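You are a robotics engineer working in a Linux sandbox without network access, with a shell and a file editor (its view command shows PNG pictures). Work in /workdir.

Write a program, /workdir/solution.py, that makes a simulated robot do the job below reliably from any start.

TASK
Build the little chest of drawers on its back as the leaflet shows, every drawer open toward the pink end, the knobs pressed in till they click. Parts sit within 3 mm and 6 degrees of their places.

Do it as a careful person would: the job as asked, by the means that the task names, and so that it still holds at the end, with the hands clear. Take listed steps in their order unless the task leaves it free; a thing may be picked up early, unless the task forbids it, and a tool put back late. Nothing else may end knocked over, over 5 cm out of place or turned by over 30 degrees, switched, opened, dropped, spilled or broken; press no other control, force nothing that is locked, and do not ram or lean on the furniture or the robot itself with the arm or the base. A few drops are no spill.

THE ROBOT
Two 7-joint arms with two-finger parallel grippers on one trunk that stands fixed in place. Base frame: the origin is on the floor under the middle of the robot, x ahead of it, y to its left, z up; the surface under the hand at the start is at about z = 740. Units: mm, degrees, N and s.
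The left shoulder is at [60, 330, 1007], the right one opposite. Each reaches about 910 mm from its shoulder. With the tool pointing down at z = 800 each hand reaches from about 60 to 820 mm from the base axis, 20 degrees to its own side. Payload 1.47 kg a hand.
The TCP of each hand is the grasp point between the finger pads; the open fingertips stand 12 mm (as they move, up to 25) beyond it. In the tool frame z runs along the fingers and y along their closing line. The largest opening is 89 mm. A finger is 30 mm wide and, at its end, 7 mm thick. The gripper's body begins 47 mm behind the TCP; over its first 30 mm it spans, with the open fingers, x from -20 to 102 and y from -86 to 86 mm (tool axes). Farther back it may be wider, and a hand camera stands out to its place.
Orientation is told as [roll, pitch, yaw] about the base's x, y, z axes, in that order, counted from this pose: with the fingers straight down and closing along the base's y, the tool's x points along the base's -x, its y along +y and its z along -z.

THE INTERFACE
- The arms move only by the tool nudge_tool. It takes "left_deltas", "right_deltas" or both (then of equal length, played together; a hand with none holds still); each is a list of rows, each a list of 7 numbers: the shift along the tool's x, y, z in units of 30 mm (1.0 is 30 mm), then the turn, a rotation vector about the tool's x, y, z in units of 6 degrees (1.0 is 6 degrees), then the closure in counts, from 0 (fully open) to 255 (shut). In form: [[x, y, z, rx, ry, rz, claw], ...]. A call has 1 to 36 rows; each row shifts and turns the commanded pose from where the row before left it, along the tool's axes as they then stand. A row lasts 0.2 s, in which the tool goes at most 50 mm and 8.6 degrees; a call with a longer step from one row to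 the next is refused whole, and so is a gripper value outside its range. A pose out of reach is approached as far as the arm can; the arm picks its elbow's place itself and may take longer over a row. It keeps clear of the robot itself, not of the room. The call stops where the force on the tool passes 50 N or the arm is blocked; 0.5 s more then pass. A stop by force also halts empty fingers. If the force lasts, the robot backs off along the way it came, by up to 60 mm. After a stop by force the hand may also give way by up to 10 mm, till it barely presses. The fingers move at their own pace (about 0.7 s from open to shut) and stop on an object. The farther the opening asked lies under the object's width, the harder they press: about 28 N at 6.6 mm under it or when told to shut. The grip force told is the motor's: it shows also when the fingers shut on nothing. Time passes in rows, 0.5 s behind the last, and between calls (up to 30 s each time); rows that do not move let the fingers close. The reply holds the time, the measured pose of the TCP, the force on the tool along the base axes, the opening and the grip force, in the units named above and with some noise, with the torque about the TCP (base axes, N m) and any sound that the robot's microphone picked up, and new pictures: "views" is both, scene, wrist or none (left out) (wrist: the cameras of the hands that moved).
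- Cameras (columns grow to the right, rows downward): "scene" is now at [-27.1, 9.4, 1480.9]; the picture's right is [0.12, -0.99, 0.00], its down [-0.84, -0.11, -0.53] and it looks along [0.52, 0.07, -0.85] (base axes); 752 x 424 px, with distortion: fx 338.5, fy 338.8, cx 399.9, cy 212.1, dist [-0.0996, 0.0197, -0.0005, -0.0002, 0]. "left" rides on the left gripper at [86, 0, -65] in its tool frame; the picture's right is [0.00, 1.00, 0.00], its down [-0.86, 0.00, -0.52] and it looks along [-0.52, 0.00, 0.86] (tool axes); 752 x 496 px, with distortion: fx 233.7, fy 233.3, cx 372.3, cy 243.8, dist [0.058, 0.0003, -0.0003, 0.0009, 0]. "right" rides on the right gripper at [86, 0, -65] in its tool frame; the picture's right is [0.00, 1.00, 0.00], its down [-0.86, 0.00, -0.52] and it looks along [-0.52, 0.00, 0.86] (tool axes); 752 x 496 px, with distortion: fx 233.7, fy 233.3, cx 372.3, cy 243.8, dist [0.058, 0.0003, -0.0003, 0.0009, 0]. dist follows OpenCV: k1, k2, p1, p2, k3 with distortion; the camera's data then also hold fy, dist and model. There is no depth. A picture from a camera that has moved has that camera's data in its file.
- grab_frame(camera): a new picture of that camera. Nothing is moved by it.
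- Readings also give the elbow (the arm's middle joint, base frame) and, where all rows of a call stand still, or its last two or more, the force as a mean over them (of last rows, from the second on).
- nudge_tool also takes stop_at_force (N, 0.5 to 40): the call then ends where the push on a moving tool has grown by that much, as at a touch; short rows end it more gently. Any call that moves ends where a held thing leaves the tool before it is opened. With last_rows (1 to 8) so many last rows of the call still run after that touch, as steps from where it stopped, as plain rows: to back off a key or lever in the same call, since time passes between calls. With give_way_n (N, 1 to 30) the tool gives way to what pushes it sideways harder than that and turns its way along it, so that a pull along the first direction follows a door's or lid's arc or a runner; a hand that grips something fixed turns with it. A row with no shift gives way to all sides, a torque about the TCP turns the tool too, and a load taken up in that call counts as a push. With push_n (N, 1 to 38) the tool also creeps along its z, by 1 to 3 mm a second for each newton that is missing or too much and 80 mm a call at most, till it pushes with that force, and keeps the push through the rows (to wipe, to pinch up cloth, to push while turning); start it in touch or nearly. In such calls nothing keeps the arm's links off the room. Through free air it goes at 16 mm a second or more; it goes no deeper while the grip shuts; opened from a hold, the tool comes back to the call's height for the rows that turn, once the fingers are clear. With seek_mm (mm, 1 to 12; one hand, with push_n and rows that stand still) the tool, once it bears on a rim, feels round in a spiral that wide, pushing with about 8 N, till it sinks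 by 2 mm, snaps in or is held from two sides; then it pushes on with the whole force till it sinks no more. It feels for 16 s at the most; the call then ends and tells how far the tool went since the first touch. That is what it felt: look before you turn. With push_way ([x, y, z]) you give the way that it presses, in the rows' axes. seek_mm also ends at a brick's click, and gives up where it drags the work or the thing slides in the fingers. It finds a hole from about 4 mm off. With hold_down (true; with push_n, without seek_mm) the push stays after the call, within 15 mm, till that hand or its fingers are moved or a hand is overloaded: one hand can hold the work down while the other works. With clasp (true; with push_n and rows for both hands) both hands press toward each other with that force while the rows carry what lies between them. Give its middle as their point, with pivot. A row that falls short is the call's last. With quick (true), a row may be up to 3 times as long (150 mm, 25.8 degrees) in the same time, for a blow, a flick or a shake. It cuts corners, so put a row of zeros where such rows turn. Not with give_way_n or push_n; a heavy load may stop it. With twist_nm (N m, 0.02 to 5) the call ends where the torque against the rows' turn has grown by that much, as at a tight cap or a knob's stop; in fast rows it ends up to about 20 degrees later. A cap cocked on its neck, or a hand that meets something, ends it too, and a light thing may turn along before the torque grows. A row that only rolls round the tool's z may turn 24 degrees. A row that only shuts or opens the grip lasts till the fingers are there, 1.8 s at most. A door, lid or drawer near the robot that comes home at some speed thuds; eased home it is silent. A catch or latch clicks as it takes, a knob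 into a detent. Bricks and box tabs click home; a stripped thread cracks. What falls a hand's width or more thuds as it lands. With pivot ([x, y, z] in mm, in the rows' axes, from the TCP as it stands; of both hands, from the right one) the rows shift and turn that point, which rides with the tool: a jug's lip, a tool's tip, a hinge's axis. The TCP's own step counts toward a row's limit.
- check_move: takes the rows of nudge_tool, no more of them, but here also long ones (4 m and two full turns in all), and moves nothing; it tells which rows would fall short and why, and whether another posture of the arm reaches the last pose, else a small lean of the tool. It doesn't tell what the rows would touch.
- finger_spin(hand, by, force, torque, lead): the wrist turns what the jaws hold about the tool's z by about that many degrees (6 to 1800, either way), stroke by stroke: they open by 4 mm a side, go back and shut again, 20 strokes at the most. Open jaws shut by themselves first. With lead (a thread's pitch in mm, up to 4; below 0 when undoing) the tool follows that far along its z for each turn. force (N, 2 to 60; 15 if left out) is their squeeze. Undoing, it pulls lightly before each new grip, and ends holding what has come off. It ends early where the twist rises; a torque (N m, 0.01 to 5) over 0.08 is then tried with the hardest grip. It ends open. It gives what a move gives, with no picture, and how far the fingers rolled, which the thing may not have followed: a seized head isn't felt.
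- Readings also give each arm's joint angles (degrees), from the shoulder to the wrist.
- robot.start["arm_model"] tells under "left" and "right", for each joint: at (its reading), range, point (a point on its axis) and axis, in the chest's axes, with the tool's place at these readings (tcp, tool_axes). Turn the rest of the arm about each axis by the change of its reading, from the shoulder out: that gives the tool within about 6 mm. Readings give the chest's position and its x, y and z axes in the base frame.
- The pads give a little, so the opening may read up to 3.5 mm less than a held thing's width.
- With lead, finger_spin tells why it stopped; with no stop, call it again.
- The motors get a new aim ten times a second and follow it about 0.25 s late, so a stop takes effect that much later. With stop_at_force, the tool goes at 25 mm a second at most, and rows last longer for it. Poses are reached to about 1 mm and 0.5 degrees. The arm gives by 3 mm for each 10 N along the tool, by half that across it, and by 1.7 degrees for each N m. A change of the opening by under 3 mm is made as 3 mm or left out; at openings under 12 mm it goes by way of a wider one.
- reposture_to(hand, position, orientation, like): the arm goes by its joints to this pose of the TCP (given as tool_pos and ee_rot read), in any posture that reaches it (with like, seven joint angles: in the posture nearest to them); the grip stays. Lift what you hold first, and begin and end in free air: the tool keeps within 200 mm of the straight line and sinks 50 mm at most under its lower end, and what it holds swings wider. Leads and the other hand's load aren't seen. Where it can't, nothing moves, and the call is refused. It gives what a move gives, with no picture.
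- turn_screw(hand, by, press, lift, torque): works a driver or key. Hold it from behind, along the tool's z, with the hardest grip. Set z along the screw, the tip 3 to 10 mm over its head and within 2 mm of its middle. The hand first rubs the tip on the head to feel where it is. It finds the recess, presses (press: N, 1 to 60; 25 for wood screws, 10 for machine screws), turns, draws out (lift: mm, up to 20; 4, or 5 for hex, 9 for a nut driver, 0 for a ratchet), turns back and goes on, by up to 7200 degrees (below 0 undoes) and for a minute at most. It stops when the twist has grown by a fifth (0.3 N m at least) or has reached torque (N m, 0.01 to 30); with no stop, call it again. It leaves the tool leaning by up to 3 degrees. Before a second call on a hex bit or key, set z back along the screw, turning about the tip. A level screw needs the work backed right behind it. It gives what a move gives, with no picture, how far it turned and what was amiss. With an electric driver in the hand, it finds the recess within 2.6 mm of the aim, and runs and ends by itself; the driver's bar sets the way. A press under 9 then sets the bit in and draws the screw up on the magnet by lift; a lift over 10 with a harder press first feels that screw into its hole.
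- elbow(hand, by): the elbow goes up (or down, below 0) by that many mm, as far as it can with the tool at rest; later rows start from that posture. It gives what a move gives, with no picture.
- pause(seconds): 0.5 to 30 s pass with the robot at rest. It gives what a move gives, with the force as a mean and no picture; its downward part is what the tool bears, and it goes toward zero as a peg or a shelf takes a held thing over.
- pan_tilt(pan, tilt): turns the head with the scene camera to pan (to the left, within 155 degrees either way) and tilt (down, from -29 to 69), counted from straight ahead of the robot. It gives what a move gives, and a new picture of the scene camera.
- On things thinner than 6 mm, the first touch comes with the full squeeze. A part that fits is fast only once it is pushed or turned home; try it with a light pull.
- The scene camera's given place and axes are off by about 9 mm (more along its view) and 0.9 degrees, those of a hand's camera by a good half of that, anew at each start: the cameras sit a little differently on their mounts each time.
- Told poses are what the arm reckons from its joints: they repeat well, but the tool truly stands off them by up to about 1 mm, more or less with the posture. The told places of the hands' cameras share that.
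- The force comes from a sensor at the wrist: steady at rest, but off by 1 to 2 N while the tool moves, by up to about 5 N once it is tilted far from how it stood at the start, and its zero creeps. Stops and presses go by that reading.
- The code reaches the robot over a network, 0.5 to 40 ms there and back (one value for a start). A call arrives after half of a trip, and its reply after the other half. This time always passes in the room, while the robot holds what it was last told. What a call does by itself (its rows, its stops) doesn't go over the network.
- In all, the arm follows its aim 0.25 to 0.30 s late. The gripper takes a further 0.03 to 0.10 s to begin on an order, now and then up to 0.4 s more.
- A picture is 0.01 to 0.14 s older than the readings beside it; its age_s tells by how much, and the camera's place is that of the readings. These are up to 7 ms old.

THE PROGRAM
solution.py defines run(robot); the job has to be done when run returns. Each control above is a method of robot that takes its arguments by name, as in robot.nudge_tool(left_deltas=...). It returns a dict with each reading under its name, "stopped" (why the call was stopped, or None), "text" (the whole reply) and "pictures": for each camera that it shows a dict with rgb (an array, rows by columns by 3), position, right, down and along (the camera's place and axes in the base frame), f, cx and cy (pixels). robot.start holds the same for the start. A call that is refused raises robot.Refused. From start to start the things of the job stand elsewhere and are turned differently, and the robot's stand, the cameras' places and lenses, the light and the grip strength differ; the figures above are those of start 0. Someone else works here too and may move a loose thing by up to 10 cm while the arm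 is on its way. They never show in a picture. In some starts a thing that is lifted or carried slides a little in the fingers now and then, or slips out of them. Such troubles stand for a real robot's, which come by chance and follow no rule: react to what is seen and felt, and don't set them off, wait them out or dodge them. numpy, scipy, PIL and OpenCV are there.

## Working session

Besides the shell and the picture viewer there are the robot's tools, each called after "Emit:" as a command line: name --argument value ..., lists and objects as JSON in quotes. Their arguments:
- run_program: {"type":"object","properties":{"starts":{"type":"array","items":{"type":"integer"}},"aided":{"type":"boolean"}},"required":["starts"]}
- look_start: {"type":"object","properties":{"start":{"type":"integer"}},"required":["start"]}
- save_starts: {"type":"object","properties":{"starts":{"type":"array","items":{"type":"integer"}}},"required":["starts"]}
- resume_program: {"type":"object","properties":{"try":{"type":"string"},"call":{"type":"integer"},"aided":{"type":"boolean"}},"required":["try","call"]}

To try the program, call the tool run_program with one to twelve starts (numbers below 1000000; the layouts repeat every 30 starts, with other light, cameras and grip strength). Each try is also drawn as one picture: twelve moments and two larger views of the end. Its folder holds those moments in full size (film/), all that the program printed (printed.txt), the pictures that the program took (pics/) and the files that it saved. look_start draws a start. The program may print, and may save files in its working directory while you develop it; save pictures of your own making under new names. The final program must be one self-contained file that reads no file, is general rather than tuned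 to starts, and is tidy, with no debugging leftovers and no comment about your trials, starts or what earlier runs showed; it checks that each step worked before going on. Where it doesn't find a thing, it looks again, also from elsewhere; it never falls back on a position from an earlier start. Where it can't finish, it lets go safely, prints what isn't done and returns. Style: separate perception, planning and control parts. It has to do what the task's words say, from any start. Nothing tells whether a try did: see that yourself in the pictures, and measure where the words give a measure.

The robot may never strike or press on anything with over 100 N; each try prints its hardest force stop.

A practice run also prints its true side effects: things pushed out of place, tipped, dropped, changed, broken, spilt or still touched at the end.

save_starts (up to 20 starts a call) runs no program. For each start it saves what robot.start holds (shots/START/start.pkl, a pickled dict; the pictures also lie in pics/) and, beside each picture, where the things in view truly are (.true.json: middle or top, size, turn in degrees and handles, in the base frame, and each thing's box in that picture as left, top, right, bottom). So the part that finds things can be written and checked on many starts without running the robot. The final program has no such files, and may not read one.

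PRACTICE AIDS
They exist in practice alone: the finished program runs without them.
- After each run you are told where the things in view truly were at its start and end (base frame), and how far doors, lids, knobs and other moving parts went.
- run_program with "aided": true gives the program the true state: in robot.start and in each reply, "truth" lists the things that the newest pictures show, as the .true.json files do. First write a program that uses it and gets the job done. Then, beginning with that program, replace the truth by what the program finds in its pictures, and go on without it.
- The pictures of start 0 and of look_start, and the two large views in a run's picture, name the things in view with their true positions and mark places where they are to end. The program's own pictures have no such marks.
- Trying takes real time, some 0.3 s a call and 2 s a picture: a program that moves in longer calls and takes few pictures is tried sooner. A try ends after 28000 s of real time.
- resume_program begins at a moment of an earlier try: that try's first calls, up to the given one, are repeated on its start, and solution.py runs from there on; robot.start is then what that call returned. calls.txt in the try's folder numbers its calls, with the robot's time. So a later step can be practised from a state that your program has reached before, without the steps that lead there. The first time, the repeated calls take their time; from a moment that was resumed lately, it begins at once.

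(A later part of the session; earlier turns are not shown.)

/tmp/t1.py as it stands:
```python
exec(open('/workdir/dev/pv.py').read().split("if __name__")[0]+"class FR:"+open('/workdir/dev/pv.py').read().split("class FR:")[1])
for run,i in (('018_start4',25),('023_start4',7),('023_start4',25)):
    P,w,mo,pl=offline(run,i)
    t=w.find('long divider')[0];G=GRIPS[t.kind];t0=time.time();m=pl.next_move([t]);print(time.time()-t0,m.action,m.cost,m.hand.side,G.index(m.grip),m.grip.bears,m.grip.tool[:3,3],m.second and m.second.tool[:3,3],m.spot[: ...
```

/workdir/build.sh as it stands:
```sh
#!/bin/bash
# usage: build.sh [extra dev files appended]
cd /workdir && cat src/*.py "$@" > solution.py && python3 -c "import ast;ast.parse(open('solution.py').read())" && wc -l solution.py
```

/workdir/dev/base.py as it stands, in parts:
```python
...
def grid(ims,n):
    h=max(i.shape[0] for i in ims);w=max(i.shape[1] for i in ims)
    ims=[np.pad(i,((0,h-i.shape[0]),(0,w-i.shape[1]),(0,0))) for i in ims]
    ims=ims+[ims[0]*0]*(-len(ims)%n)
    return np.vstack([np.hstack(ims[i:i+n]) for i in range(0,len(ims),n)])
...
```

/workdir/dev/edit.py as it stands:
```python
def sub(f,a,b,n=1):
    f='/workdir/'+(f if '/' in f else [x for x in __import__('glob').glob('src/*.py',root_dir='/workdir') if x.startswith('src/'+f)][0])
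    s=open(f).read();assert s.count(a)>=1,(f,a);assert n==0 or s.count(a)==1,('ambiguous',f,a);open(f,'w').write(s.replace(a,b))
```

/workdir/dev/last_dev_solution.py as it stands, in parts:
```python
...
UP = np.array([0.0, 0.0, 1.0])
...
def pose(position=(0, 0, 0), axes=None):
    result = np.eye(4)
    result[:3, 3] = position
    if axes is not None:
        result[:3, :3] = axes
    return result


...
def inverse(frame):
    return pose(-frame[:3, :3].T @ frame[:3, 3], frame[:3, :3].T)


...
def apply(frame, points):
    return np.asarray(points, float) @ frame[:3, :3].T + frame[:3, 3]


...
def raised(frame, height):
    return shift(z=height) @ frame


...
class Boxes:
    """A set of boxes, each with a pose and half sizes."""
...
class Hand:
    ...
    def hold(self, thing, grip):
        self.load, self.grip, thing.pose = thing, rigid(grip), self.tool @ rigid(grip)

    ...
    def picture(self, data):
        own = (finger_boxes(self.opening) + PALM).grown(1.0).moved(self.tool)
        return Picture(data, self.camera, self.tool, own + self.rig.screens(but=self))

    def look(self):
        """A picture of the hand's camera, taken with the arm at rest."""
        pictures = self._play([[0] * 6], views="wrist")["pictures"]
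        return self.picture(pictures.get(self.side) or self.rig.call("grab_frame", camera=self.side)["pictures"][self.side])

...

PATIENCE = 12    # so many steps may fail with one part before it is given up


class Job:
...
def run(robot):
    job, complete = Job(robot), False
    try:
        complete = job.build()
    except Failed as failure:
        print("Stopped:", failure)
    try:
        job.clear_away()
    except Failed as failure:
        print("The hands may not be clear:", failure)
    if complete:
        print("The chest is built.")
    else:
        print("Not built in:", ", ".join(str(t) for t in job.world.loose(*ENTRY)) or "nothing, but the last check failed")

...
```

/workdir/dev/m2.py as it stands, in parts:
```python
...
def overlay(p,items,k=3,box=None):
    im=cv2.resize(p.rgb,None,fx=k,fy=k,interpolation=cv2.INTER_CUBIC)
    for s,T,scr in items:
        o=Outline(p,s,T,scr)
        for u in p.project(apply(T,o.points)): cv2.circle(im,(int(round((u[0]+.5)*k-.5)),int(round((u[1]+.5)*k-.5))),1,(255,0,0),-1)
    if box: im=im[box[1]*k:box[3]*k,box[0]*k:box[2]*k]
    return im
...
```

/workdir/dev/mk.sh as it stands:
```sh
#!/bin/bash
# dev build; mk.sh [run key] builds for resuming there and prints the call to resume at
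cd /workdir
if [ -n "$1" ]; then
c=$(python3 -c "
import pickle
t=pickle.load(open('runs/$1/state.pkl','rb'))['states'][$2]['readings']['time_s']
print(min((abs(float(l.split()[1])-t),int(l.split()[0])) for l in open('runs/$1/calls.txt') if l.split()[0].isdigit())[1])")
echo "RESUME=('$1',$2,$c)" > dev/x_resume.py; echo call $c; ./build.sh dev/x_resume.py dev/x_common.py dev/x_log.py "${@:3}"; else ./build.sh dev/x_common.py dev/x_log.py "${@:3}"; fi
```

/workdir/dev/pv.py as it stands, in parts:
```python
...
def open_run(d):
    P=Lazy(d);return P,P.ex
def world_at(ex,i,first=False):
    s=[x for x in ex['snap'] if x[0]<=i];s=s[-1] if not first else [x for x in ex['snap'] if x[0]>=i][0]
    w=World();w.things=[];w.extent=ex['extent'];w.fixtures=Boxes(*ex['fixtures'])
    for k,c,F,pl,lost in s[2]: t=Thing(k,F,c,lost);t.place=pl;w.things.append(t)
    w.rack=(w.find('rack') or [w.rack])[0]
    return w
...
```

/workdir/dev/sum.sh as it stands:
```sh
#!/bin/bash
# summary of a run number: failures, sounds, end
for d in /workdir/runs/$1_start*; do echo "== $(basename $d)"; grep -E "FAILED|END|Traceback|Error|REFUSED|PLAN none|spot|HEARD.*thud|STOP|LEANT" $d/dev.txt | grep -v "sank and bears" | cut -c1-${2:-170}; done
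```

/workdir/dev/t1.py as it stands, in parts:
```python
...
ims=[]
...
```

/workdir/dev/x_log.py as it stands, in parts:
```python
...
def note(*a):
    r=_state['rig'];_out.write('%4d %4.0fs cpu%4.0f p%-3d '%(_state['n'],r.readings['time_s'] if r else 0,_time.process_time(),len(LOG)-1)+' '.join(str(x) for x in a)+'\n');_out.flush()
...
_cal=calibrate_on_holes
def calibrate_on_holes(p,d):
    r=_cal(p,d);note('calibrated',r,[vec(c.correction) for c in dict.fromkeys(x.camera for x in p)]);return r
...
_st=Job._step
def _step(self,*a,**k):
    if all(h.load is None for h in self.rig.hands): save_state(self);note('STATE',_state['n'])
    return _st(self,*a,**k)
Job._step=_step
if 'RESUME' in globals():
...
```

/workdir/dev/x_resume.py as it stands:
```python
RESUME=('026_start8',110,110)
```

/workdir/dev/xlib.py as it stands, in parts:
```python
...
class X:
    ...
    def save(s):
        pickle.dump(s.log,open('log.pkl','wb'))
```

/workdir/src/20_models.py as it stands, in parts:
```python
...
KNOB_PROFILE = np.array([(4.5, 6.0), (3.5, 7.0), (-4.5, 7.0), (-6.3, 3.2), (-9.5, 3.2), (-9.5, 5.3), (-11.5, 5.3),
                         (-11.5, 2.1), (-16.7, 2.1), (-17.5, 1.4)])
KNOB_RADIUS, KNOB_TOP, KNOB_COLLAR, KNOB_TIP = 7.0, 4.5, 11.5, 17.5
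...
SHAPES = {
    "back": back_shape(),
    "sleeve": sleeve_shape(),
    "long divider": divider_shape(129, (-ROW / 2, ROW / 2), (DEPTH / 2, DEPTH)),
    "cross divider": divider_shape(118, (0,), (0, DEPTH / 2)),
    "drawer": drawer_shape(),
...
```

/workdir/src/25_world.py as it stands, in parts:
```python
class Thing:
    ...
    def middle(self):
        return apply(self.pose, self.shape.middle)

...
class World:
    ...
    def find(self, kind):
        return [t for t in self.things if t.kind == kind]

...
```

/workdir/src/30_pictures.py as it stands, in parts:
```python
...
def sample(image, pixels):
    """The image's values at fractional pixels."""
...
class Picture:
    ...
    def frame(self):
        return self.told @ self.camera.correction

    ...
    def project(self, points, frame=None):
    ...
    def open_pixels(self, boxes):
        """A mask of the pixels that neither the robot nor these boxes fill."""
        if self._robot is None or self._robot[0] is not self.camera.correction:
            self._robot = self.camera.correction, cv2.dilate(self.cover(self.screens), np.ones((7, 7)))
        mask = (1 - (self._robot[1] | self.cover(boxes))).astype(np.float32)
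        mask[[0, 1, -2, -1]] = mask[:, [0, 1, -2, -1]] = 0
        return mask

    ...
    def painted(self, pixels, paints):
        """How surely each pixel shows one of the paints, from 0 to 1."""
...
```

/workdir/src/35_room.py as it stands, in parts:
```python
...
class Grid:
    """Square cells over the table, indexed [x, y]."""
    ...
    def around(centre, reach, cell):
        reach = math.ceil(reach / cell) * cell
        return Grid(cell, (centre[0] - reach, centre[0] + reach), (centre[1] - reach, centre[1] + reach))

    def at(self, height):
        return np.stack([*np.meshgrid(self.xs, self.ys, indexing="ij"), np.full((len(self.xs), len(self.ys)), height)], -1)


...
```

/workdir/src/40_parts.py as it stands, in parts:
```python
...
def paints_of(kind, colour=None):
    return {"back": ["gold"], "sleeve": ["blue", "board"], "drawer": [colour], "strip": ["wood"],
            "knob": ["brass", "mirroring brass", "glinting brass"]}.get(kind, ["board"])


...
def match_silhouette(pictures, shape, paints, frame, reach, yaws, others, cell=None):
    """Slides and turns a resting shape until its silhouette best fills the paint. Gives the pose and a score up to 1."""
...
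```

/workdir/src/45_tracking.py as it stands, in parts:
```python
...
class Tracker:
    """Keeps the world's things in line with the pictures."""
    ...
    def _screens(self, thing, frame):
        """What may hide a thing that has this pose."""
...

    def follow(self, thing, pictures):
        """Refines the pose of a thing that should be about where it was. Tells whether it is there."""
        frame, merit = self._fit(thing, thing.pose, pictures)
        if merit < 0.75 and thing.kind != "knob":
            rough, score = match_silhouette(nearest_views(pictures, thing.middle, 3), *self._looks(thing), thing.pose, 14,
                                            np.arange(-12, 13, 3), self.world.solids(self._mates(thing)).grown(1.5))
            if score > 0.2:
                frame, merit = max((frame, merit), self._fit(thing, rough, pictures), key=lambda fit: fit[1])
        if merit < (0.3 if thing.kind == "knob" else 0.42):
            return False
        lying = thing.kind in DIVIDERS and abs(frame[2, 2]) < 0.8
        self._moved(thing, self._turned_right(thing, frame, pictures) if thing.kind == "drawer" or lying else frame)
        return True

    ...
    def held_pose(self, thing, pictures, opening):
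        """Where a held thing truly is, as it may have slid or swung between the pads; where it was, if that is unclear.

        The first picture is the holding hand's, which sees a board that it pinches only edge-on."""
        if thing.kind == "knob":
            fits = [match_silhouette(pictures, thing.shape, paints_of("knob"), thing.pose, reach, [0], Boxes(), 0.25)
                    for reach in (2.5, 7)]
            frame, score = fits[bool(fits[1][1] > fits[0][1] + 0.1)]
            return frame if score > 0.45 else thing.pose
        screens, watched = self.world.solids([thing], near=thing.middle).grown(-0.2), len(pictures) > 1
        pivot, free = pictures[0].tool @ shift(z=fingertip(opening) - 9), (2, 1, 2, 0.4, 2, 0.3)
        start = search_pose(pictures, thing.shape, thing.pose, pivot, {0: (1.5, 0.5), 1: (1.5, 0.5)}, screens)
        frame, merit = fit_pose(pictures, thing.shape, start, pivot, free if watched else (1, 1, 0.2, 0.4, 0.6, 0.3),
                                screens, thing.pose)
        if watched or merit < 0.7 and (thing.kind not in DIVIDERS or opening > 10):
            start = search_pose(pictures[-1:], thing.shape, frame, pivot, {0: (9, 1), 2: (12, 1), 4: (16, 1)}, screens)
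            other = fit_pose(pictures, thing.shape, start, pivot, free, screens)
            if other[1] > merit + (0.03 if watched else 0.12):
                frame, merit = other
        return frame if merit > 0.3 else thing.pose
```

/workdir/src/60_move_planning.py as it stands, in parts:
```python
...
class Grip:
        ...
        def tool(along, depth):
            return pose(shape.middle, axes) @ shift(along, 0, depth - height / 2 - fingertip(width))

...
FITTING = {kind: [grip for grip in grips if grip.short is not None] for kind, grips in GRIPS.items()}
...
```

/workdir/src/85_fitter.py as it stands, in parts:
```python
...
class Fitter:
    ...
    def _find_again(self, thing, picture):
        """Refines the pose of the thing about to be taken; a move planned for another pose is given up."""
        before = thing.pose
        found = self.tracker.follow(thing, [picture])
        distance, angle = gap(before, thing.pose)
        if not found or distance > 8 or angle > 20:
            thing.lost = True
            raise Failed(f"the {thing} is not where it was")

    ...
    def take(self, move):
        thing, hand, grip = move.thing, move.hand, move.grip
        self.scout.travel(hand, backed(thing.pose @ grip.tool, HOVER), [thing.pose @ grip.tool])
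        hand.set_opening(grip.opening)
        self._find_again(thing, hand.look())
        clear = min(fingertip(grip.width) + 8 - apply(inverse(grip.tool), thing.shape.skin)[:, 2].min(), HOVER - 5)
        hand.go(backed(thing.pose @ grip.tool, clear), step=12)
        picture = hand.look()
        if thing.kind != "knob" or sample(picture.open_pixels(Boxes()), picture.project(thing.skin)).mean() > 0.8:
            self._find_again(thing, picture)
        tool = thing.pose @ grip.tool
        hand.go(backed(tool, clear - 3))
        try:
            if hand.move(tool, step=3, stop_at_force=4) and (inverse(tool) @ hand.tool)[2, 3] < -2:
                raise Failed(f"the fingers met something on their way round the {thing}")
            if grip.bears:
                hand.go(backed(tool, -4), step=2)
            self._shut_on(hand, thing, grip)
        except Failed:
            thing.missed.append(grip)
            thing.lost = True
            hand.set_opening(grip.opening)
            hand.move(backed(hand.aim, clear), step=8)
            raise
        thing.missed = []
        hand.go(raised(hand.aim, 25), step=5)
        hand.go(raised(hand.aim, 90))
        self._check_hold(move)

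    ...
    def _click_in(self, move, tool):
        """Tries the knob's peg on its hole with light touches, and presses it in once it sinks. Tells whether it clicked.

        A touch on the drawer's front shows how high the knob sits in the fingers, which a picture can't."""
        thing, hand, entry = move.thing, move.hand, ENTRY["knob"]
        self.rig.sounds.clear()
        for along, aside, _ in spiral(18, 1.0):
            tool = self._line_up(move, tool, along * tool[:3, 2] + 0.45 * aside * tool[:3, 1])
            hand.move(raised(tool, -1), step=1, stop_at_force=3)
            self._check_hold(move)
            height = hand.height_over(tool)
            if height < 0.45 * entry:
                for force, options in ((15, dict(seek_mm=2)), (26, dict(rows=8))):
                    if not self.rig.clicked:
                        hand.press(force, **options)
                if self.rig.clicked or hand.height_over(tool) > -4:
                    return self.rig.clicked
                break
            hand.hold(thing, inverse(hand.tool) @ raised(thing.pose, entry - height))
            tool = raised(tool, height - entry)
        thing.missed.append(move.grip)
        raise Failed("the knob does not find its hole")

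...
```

```bash
cd /workdir; cat > /tmp/k7.py <<'EOF'
exec(open('/tmp/t1.py').read().split('\n')[0])
G=inverse(FITTING['knob'][0].tool);ims=[];K=SHAPES['knob']
def on_top(picture,frame):
    top = apply(frame, KNOB_TOP * UP)
    points = Grid.around(top, 11, 0.2).at(top[2])
    radii = np.linalg.norm(points - top, axis=2)
    light = np.log(sample(picture.smooth, picture.project(points)) + 6)
    alike = np.float32(np.exp(-((light - np.median(light[radii < 3], 0)) ** 2).sum(2) / 0.45 ** 2))
    disc = np.float32((radii < 6) * 2.0 - (radii < 7.5))[17:-17, 17:-17]
    merit = cv2.matchTemplate(alike, disc, cv2.TM_CCORR) / (radii < 6).sum()
    return pose(points[38:-38, 38:-38].reshape(-1, 3)[merit.argmax()] - top) @ frame, merit.max()
for run in ('032_start0','032_start1','032_start2','037_start3','037_start4','037_start5','037_start6'):
    P,ex=open_run('runs/'+run);n=0;last=-9;m=0
    for s in ex['snap']:
        if s[1]!='held': continue
        n=n+1 if s[0]==last+1 else 0;last=s[0]
        if n>1: continue
        p=P[s[0]]
        ks=[x for x in s[2] if x[0]=='knob' and x[3] is None and np.linalg.norm(x[2][:3,3]-p.tool[:3,3])<30 and x[2][2,2]>.9]
        if not ks: continue
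        F=p.tool@G;f,sc=match_silhouette([p],K,paints_of('knob'),F,2.5,[0],Boxes(),.25);g,me=on_top(p,f)
        d=lambda f:(inverse(p.tool)@f)[1:3,3]-G[1:3,3]
        if n==0: print('\n',run[-6:],s[0],p.name[0],end=' ')
        print(d(f),d(g),round(float(me),2),end=' | ')
        if n==1 and (m:=m+1)<=3:
            c=p.project(apply(p.tool,[(-18,0,21)]))[0].astype(int);a=np.radians(np.arange(0,360,20));ring=lambda r,z:np.c_[r*np.cos(a),r*np.sin(a),0*a+z]
            ims.append(overlay(p,[apply(g,np.vstack([ring(6,4.5),ring(5.3,-11.5)]))],5,[c[0]-20,c[1]-32,c[0]+20,c[1]+22]))
vt.save('v/a.png',grid(ims,7))
EOF
python3 /tmp/k7.py
```

```text
 start0 89 r [-0.97 -1.24] [-0.08 -0.41] 0.7 | [-1.46 -0.96] [-0.01 -0.25] 0.7 | 
 start0 93 l [-0.86 -2.12] [ 0.28 -1.11] 0.74 | [ 1.03 -2.27] [ 0.78 -1.52] 0.73 | 
 start0 97 r [-0.48  0.28] [-0.59  0.44] 0.72 | [-1.11 -1.03] [-0.17  0.07] 0.72 | 
 start0 101 l [-0.54 -1.49] [ 0.34 -0.99] 0.74 | [ 0.64 -1.09] [ 0.45 -1.16] 0.74 | 
 start0 109 l [0.47 0.53] [0.42 1.32] 0.77 | [-0.27  0.23] [0.08 1.05] 0.75 | 
 start0 143 r [0.07 0.34] [-0.32  0.56] 0.72 | [-0.21 -1.93] [-0.32 -0.33] 0.7 | 
 start1 91 r [ 0.8  -0.78] [0.09 0.28] 0.73 | [ 0.48 -0.15] [0.28 0.54] 0.74 | 
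 start1 95 r [ 0.5  -0.03] [0.13 0.59] 0.77 | [ 0.7  -1.03] [-0.04  0.2 ] 0.76 | 
 start1 99 l [ 0.46 -0.77] [0.5  0.02] 0.77 | [ 0.71 -0.78] [0.35 0.03] 0.77 | 
 start1 103 l [ 0.47 -0.52] [0.3  0.08] 0.76 | [ 1.15 -1.8 ] [ 0.04 -0.15] 0.77 | 
 start1 118 l [0.39 0.39] [0.33 0.83] 0.76 | [0.32 0.16] [0.75 0.85] 0.78 | 
 start1 126 l [ 0.16 -0.31] [0.02 0.57] 0.78 | [ 0.88 -0.54] [0.74 0.34] 0.79 | 
 start2 103 l [-1.5  -0.22] [-0.7   0.16] 0.73 | [-0.5  -0.24] [0.11 0.54] 0.73 | 
 start2 107 r [-1.15  0.49] [-0.42  0.87] 0.71 | [-0.91 -0.49] [-0.67  0.19] 0.7 | 
 start2 111 r [-1.45 -0.36] [-0.39  0.31] 0.69 | [-0.54  0.13] [-0.19  1.23] 0.72 | 
 start2 115 r [-0.77 -0.47] [ 0.05 -0.1 ] 0.72 | [ 0.73 -0.52] [0.36 0.29] 0.72 | 
 start2 151 l [-0.5   0.02] [-0.66  1.02] 0.71 | [0.02 0.5 ] [0.23 0.89] 0.71 | 
 start3 100 r [0.85 0.29] [0.06 0.89] 0.76 | [1.15 0.69] [0.11 0.97] 0.76 | 
 start3 106 r [ 1.21 -0.32] [0.1  1.08] 0.73 | [ 1.76 -0.21] [0.36 1.23] 0.73 | 
 start3 129 l [0.63 0.85] [0.57 1.24] 0.78 | [0.56 1.34] [0.5  1.73] 0.78 | 
 start3 133 r [ 1.48 -1.06] [0.52 0.47] 0.72 | [ 1.17 -0.67] [0.21 0.86] 0.72 | 
 start3 164 l [ 1.41 -0.75] [0.39 0.11] 0.75 | [ 1.74 -0.88] [0.82 0.24] 0.76 | 
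 start3 193 r [-0.99 -1.5 ] [-0.2 -0.3] 0.7 | [ 1.47 -1.53] [ 0.19 -0.57] 0.71 | 
 start3 224 l [0.71 0.35] [0.65 0.74] 0.77 | [0.74 0.1 ] [0.71 0.3 ] 0.76 | 
 start4 88 r [ 0.18 -0.46] [-0.04  0.09] 0.75 | [-0.66 -1.82] [-0.01 -0.11] 0.74 | 
 start4 100 r [-0.53 -0.16] [-0.4   0.62] 0.77 | [-0.53 -0.16] [-0.2   0.59] 0.76 | 
 start4 104 l [-0.29 -0.2 ] [-0.39  0.42] 0.76 | [-0.82 -0.37] [-0.49  0.38] 0.76 | 
 start4 112 r [-0.98 -0.92] [-0.49  0.6 ] 0.76 | [-0.98 -0.92] [-0.31  0.52] 0.76 | 
 start4 135 r [-1.31 -1.04] [-0.74  0.67] 0.76 | [-0.98 -0.92] [-0.31  0.52] 0.76 | 
 start4 150 r [-0.57  0.48] [-0.49  1.19] 0.77 | [-0.9  0.1] [-1.12  1.07] 0.76 | 
 start4 162 r [-0.79  0.09] [-0.62  0.45] 0.77 | [-0.88 -0.69] [-0.72  0.11] 0.76 | 
 start5 88 l [-0.79  0.04] [-0.46  0.34] 0.72 | [-0.48 -0.13] [0.04 0.22] 0.72 | 
 start5 92 r [ 0.53 -0.17] [-0.04  0.39] 0.71 | [-0.71 -0.01] [-0.29  0.42] 0.69 | 
 start5 96 r [-0.99 -0.3 ] [-0.57  1.34] 0.69 | [-1.42 -0.55] [-0.45  0.95] 0.71 | 
 start5 119 l [-0.11  1.26] [0.22 1.56] 0.73 | [-1.2  -0.34] [-0.27  0.75] 0.72 | 
 start5 125 l [-0.65 -0.44] [-0.02 -0.47] 0.7 | [-0.72 -0.2 ] [-0.17 -0.67] 0.69 | 
 start5 136 r [-1.33 -0.2 ] [-0.91  1.43] 0.69 | [-1.33 -0.22] [-0.44  1.01] 0.71 | 
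 start5 146 r [-1.28 -2.21] [-0.87 -0.58] 0.68 | [-1.75 -1.92] [-0.69 -0.59] 0.69 | 
 start6 90 r [-0.7  -0.08] [-0.36  0.67] 0.76 | [-0.74  0.27] [-0.08  0.77] 0.76 | 
 start6 94 r [-0.9  -0.04] [-0.17  0.99] 0.75 | [-0.96 -0.38] [-0.13  1.19] 0.73 | 
 start6 114 l [-0.08  0.74] [-0.34  1.31] 0.77 | [-0.02  0.25] [-0.28  0.82] 0.77 | 
 start6 122 l [-0.88  0.19] [-0.02  0.74] 0.75 | [-1.17 -0.45] [-0.08  0.61] 0.76 | 
 start6 130 l [-0.75 -0.08] [-0.04  0.79] 0.77 | [-0.25 -0.03] [-0.07  0.19] 0.77 | 
```

View /workdir/v/a.png

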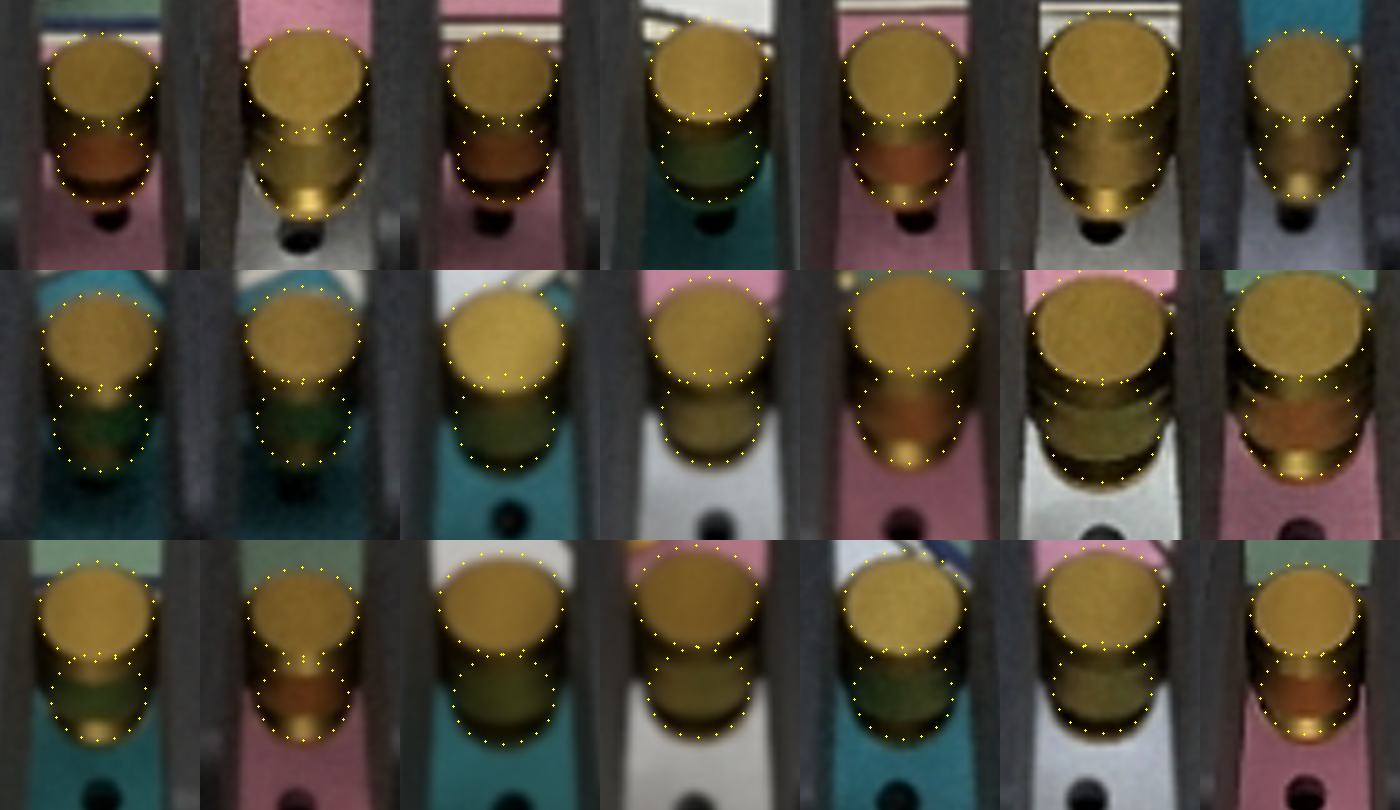

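```bash
cd /workdir; cat > /tmp/k8.py <<'EOF'
exec(open('/tmp/t1.py').read().split('\n')[0])
ims=[]
for run,idx in (('037_start6',(96,97)),('037_start3',(143,166,167))):
    P,ex=open_run('runs/'+run)
    for i in idx:
        p=P[i];w=world_at(ex,i);k=min(w.find('knob'),key=lambda t:np.linalg.norm(t.middle-p.tool[:3,3]));tr=Tracker(w)
        c=p.project(k.middle[None])[0].astype(int);b=[c[0]-70,c[1]-70,c[0]+70,c[1]+70]
        im=overlay(p,[],2,b);m=cv2.resize(p.open_pixels(tr._screens(k,k.pose)),None,fx=2,fy=2)[b[1]*2:b[3]*2,b[0]*2:b[2]*2]
        px=np.stack(np.meshgrid(np.arange(b[0],b[2],.5),np.arange(b[1],b[3],.5)),-1);pa=p.painted(px,paints_of('knob'))
        ims.append(np.vstack([im,np.dstack([pa*255,pa*255,(1-m)*200]).astype(np.uint8)]))
vt.save('v/a.png',grid(ims,5))
EOF
python3 /tmp/k8.py; grep -n "class Boxes" -A75 src/10*
```

```text
97:class Boxes:
98-    """A set of boxes, each with a pose and half sizes."""
99-
100-    def __init__(self, frames=(), halves=()):
101-        self.frames = np.array(frames, float).reshape(-1, 4, 4)
102-        self.halves = np.array(halves, float).reshape(-1, 3)
103-
104-    @staticmethod
105-    def spanning(*spans):
106-        """Upright boxes, each given as (x0, x1, y0, y1, z0, z1)."""
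107-        limits = np.array(spans, float).reshape(-1, 3, 2)
108-        return Boxes([pose(c) for c in limits.mean(2)], np.abs(limits[:, :, 1] - limits[:, :, 0]) / 2)
109-
110-    def __add__(self, other):
111-        return Boxes(np.concatenate([self.frames, other.frames]), np.concatenate([self.halves, other.halves]))
112-
113-    def moved(self, frame):
114-        return Boxes(frame @ self.frames, self.halves)
115-
116-    def grown(self, margin):
117-        return Boxes(self.frames, np.maximum(self.halves + margin, 0.01))
118-
119-    def corners(self):
120-        signs = np.array(list(itertools.product((-1, 1), repeat=3)))
121-        return np.array([apply(frame, signs * half) for frame, half in zip(self.frames, self.halves)])
122-
123-    def _local(self, points):
124-        return (points[None] - self.frames[:, None, :3, 3]) @ self.frames[:, :3, :3]
125-
126-    def distance(self, points):
127-        """The distance of each point from the nearest box; below zero inside one."""
128-        if not len(self.frames):
129-            return np.full(len(points), np.inf)
130-        excess = np.abs(self._local(points)) - self.halves[:, None]
131-        return (np.linalg.norm(np.maximum(excess, 0), axis=2) + np.minimum(excess.max(2), 0)).min(0)
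132-
133-    def reach(self, eye, points):
134-        """After what share of the way from the eye to each point the line meets a box; infinite if it meets none."""
135-        if not len(self.frames):
136-            return np.full(len(points), np.inf)
137-        start = self._local(eye[None])
138-        way = self._local(points) - start
139-        way[np.abs(way) < 1e-9] = 1e-9
140-        a, b = (-self.halves[:, None] - start) / way, (self.halves[:, None] - start) / way
141-        enter, leave = np.minimum(a, b).max(2), np.maximum(a, b).min(2)
142-        return np.where((enter < leave) & (enter > 0), enter, np.inf).min(0)
143-
144-    def surface(self, spacing):
145-        """Points on the faces of the boxes."""
146-        points = []
147-        for frame, half in zip(self.frames, self.halves):
148-            ticks = [np.linspace(-h, h, int(math.ceil(2 * h / spacing)) + 1) for h in half]
149-            grid = np.stack(np.meshgrid(*ticks, indexing="ij"), -1).reshape(-1, 3)
150-            points.append(apply(frame, grid[(np.abs(grid) > half - 1e-6).any(1)]))
151-        return np.concatenate(points)
```

View /workdir/v/a.png

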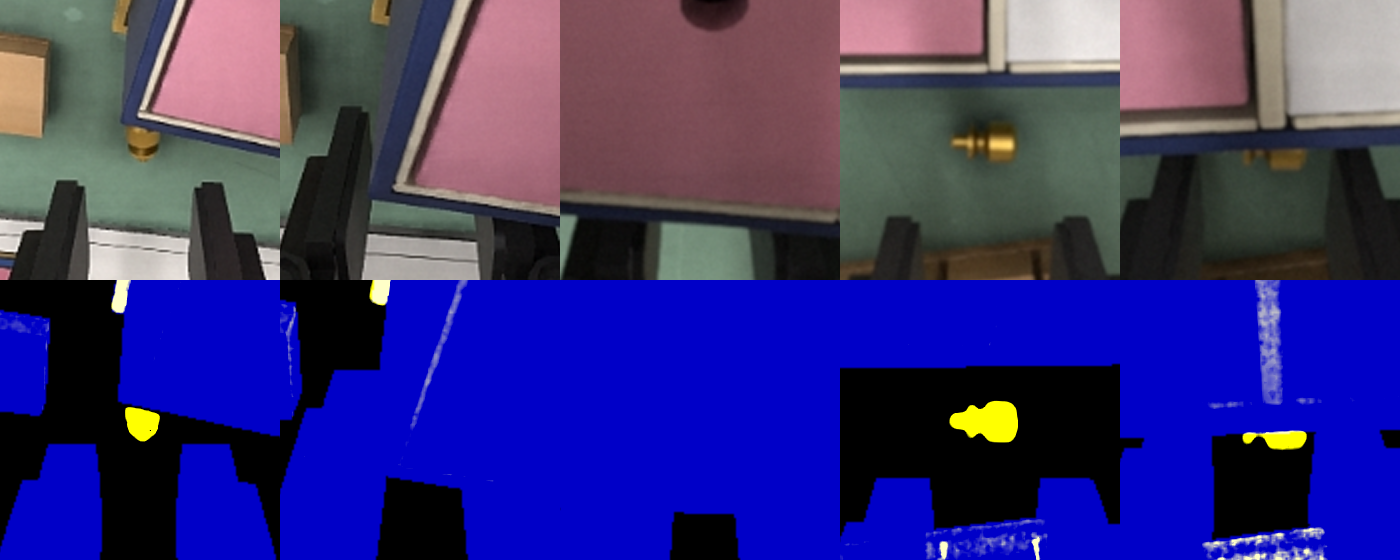

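```bash
cd /workdir; python3 - <<'EOF'
exec(open('/workdir/dev/edit.py').read())
sub('40','''def calibrate_on_holes(''','''def centred_on_top(picture, frame):
    """An upright knob's pose, slid level until its evenly lit top fits the picture. Also how well it fits, up to 1."""
    top = apply(frame, KNOB_TOP * UP)
    points = Grid.around(top, 11, 0.2).at(top[2])
    radii, radius = np.linalg.norm(points - top, axis=2), KNOB_PROFILE[0, 1]
    light = np.log(sample(picture.smooth, picture.project(points)) + 6)
    alike = np.float32(np.exp(-((light - np.median(light[radii < 3], 0)) ** 2).sum(2) / 0.45 ** 2))
    disc = np.float32(2.0 * (radii < radius) - (radii < radius + 1.5))[17:-17, 17:-17]
    merit = cv2.GaussianBlur(cv2.matchTemplate(alike, disc, cv2.TM_CCORR), (0, 0), 3) / (radii < radius).sum()
    return pose(points[38:-38, 38:-38].reshape(-1, 3)[merit.argmax()] - top) @ frame, merit.max()


def calibrate_on_holes(''')
sub('45','''            frame, score = fits[bool(fits[1][1] > fits[0][1] + 0.1)]
            return frame if score > 0.45 else thing.pose
''','''            frame, score = fits[bool(fits[1][1] > fits[0][1] + 0.1)]
            sharper, merit = centred_on_top(pictures[0], frame) if frame[2, 2] > 0.9 else (None, 0)
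            return sharper if merit > 0.5 else frame if score > 0.45 else thing.pose
''')
sub('45','''    def follow(self, thing, pictures):''','''    def in_view(self, thing, picture):
        """Whether nothing hides the place where the thing should be."""
        return sample(picture.open_pixels(self._screens(thing, thing.pose)), picture.project(thing.skin)).mean() > 0.85

    def follow(self, thing, pictures):''')
sub('85','''        before = thing.pose
        found =''','''        if thing.kind == "knob" and not self.tracker.in_view(thing, picture):
            return
        before = thing.pose
        found =''')
sub('85','''        picture = hand.look()
        if thing.kind != "knob" or sample(picture.open_pixels(Boxes()), picture.project(thing.skin)).mean() > 0.8:
            self._find_again(thing, picture)
''','''        self._find_again(thing, hand.look())
''')
sub('85','''            hand.hold(thing, inverse(hand.tool) @ raised(thing.pose, entry - height))
            tool = raised(tool, height - entry)
''','''            lower = 0.6 * (height - entry)
            hand.hold(thing, inverse(hand.tool) @ raised(thing.pose, -lower))
            tool = raised(tool, lower)
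''')
s=open('/tmp/k7.py').read().replace('on_top(p,f)','centred_on_top(p,f)').replace("print(d(f),d(g)","print(d(g)");open('/tmp/k7.py','w').write(s)
EOF
python3 /tmp/k7.py | head -50; grep -n "STATE" runs/037_start3/dev.txt | sed -n 11,16p; dev/mk.sh 037_start3 407
```

```text
 start0 89 r [-0.25 -0.52] 0.68 | [-0.18 -0.36] 0.68 | 
 start0 93 l [ 0.28 -1.11] 0.71 | [ 0.78 -1.52] 0.7 | 
 start0 97 r [-0.59  0.44] 0.68 | [-0.5  -0.15] 0.69 | 
 start0 101 l [ 0.46 -0.73] 0.71 | [ 0.51 -0.72] 0.72 | 
 start0 109 l [0.63 1.13] 0.73 | [0.08 1.05] 0.72 | 
 start0 143 r [-0.37  0.29] 0.68 | [-0.37 -0.61] 0.68 | 
 start1 91 r [0.03 0.09] 0.71 | [0.22 0.35] 0.71 | 
 start1 95 r [0.12 0.39] 0.73 | [-0.04  0.2 ] 0.72 | 
 start1 99 l [ 0.49 -0.17] 0.73 | [ 0.34 -0.17] 0.73 | 
 start1 103 l [ 0.29 -0.12] 0.72 | [ 0.23 -0.36] 0.73 | 
 start1 118 l [0.52 0.77] 0.73 | [0.75 0.85] 0.74 | 
 start1 126 l [0.15 0.32] 0.74 | [0.68 0.15] 0.75 | 
 start2 103 l [-0.7   0.16] 0.71 | [-0.09  0.35] 0.7 | 
 start2 107 r [-0.42  0.87] 0.68 | [-0.67  0.19] 0.67 | 
 start2 111 r [-0.58  0.26] 0.67 | [-0.34  0.99] 0.68 | 
 start2 115 r [ 0.04 -0.3 ] 0.69 | [0.16 0.29] 0.69 | 
 start2 151 l [-0.27  0.8 ] 0.68 | [0.23 0.89] 0.68 | 
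 start3 100 r [0.21 0.77] 0.72 | [0.15 0.69] 0.72 | 
 start3 106 r [-0.06  0.96] 0.7 | [0.33 0.95] 0.7 | 
 start3 129 l [0.6  1.04] 0.73 | [0.53 1.53] 0.74 | 
 start3 133 r [0.36 0.35] 0.69 | [0.18 0.58] 0.69 | 
 start3 164 l [0.39 0.11] 0.72 | [0.82 0.24] 0.73 | 
 start3 193 r [-0.04 -0.66] 0.67 | [ 0.08 -0.83] 0.69 | 
 start3 224 l [0.65 0.74] 0.73 | [0.71 0.3 ] 0.73 | 
 start4 88 r [-0.15 -0.16] 0.72 | [-0.25 -0.62] 0.71 | 
 start4 100 r [-0.43  0.43] 0.73 | [-0.2   0.59] 0.73 | 
 start4 104 l [-0.42  0.22] 0.73 | [-0.53  0.19] 0.72 | 
 start4 112 r [-0.39  0.34] 0.72 | [-0.21  0.26] 0.73 | 
 start4 135 r [-0.64  0.4 ] 0.72 | [-0.21  0.26] 0.73 | 
 start4 150 r [-0.47  0.91] 0.73 | [-0.97  0.94] 0.73 | 
 start4 162 r [-0.7   0.27] 0.74 | [-0.62 -0.15] 0.73 | 
 start5 88 l [-0.4   0.14] 0.69 | [0.1  0.03] 0.69 | 
 start5 92 r [-0.32  0.1 ] 0.68 | [-0.28  0.14] 0.67 | 
 start5 96 r [-0.37  1.  ] 0.66 | [-0.52  0.67] 0.69 | 
 start5 119 l [0.03 1.51] 0.69 | [-0.27  0.75] 0.69 | 
 start5 125 l [-0.02 -0.47] 0.68 | [-0.04 -0.42] 0.67 | 
 start5 136 r [-0.7   1.09] 0.66 | [-0.51  0.74] 0.68 | 
 start5 146 r [-0.77 -0.75] 0.65 | [-0.76 -0.86] 0.67 | 
 start6 90 r [-0.2   0.54] 0.72 | [-0.21  0.61] 0.72 | 
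 start6 94 r [-0.21  0.71] 0.71 | [-0.34  0.8 ] 0.7 | 
 start6 114 l [-0.54  1.29] 0.73 | [-0.26  0.62] 0.73 | 
 start6 122 l [-0.02  0.74] 0.72 | [-0.    0.42] 0.72 | 
 start6 130 l [-0.02  0.6 ] 0.73 | [0.13 0.21] 0.74 | 189: 296  480s cpu  64 p75  STATE 296
211: 328  535s cpu  65 p80  STATE 328
254: 407  673s cpu  76 p97  STATE 407
276: 438  737s cpu  89 p103 STATE 438
348: 540  895s cpu 111 p126 STATE 540
364: 566  941s cpu 118 p130 STATE 566
call 407
2905 solution.py
```

Emit:
resume_program --try "runs/037_start3" --call 407 --aided true

```text
start 3: the program ran to its end; ended at 1078 s after 227 calls; force stops 0; side effects: none; picture: runs/038_start3/film.png
truly, at the start (base frame, mm): gold chest back middle [508.0, 102.0, 748.0], turned -98.0 degrees; blue chest sleeve middle [393.0, 272.0, 770.0], turned 80.0 degrees; two-slot divider middle [539.0, 300.0, 776.0], turned -90.0 degrees; one-slot divider middle [576.0, 300.0, 776.0], turned -90.0 degrees; one-slot divider middle [612.0, 300.0, 776.0], turned -90.0 degrees; pink little drawer middle [363.0, -14.0, 770.0], turned -88.0 degrees; pink little drawer middle [464.0, -27.0, 770.0], turned -66.0 degrees; white little drawer middle [391.0, -89.0, 770.0], turned 5.0 degrees; white little drawer middle [476.0, -132.0, 770.0], turned -76.0 degrees; teal little drawer middle [303.0, -146.0, 770.0], turned -103.0 degrees; teal little drawer middle [410.0, -168.0, 770.0], turned -91.0 degrees; drawer knob middle [709.0, -242.0, 747.0], turned -48.0 degrees; drawer knob middle [552.0, -19.0, 747.0], turned -88.0 degrees; drawer knob middle [552.0, 204.0, 747.0], turned -10.0 degrees; drawer knob middle [463.0, -237.0, 747.0], turned -28.0 degrees; drawer knob middle [649.0, 28.0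, 747.0], turned -68.0 degrees
truly, at the end (base frame, mm): gold chest back middle [512.0, 103.0, 748.0], turned -98.0 degrees; blue chest sleeve middle [512.0, 103.0, 773.0], turned 82.0 degrees; two-slot divider middle [512.0, 103.0, 773.0], turned -8.0 degrees; one-slot divider middle [491.0, 106.0, 773.0], turned -98.0 degrees; one-slot divider middle [533.0, 100.0, 773.0], turned 82.0 degrees; pink little drawer middle [560.0, 125.0, 773.0], turned 82.0 degrees; pink little drawer middle [551.0, 67.0, 773.0], turned 82.0 degrees; white little drawer middle [508.0, 74.0, 773.0], turned 82.0 degrees; white little drawer middle [517.0, 132.0, 773.0], turned 82.0 degrees; teal little drawer middle [473.0, 138.0, 773.0], turned 82.0 degrees; teal little drawer middle [466.0, 80.0, 773.0], turned 82.0 degrees; drawer knob middle [517.0, 132.0, 808.0], turned 142.0 degrees; drawer knob middle [551.0, 67.0, 808.0], turned -110.0 degrees; drawer knob middle [473.0, 138.0, 808.0], turned 141.0 degrees; drawer knob middle [466.0, 80.0, 808.0], turned 126.0 degrees; drawer knob middle [560.0, 125.0, 808.0], turned -95.0 degrees
The chest is built.
```

```bash
cd /workdir; cat > dev/hops.sh <<'EOF'
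#!/bin/bash
for d in /workdir/runs/$1_start*; do echo -n "== $(basename $d)"; grep -E "PLAN .* knob|guard 3 .*|HEARD|does not find" $d/dev.txt | awk '/PLAN .* knob/{f=0} /PLAN build in knob/{f=1; printf " | %s%s:", $0~/left/?"L":"R",$1; next} f&&/guard 3/{gsub(/.*err\[/,""); printf " %.1f",$3} f&&/snap/{printf " SNAP"}'; echo; done
EOF
chmod +x dev/hops.sh; ls runs | tail -2; dev/sum.sh 038 150; dev/hops.sh 038
```

```text
037_start6
038_start3
== 038_start3
 532  905s cpu  55 p25  PLAN set down knob [ 646.22 -115.1   747.  ] left g10 c14.3 spot [ 335. -190.  747.]
 577  982s cpu  66 p33  PLAN set down knob [551.66 203.94 747.  ] left g20 c13.7 spot [ 335. -115.  747.]
 634 1078s cpu  69 p43  END ['rack', 'strip']
== 038_start3 | R433: 1.8 SNAP | R456: 1.4 SNAP | L481: 2.2 SNAP | L508: 2.0 SNAP | L556: 1.8 SNAP | R599: 1.9 SNAP
```

```bash
cd /workdir; python3 - <<'EOF'
exec(open('/workdir/dev/edit.py').read())
sub('90','''PATIENCE = 12    # so many steps may fail with one part before it is given up
''','''PATIENCE = 12    # so many steps may fail with one part before it is given up
SETBACKS = Failed, ArithmeticError, ValueError, cv2.error    # a fit may also break down on a hopeless picture
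''')
sub('90','''            except Failed:
                self.concern.troubles += 1''','''            except SETBACKS:
                self.concern.troubles += 1''')
sub('90','except Failed as failure:','except SETBACKS as failure:',0)
sub('dev/x_log.py','''    return _st(self,*a,**k)
''','''    try: return _st(self,*a,**k)
    except (ArithmeticError,ValueError,cv2.error): note('Error',_tb.format_exc());raise
''')
EOF
dev/mk.sh
```

```text
2906 solution.py
```

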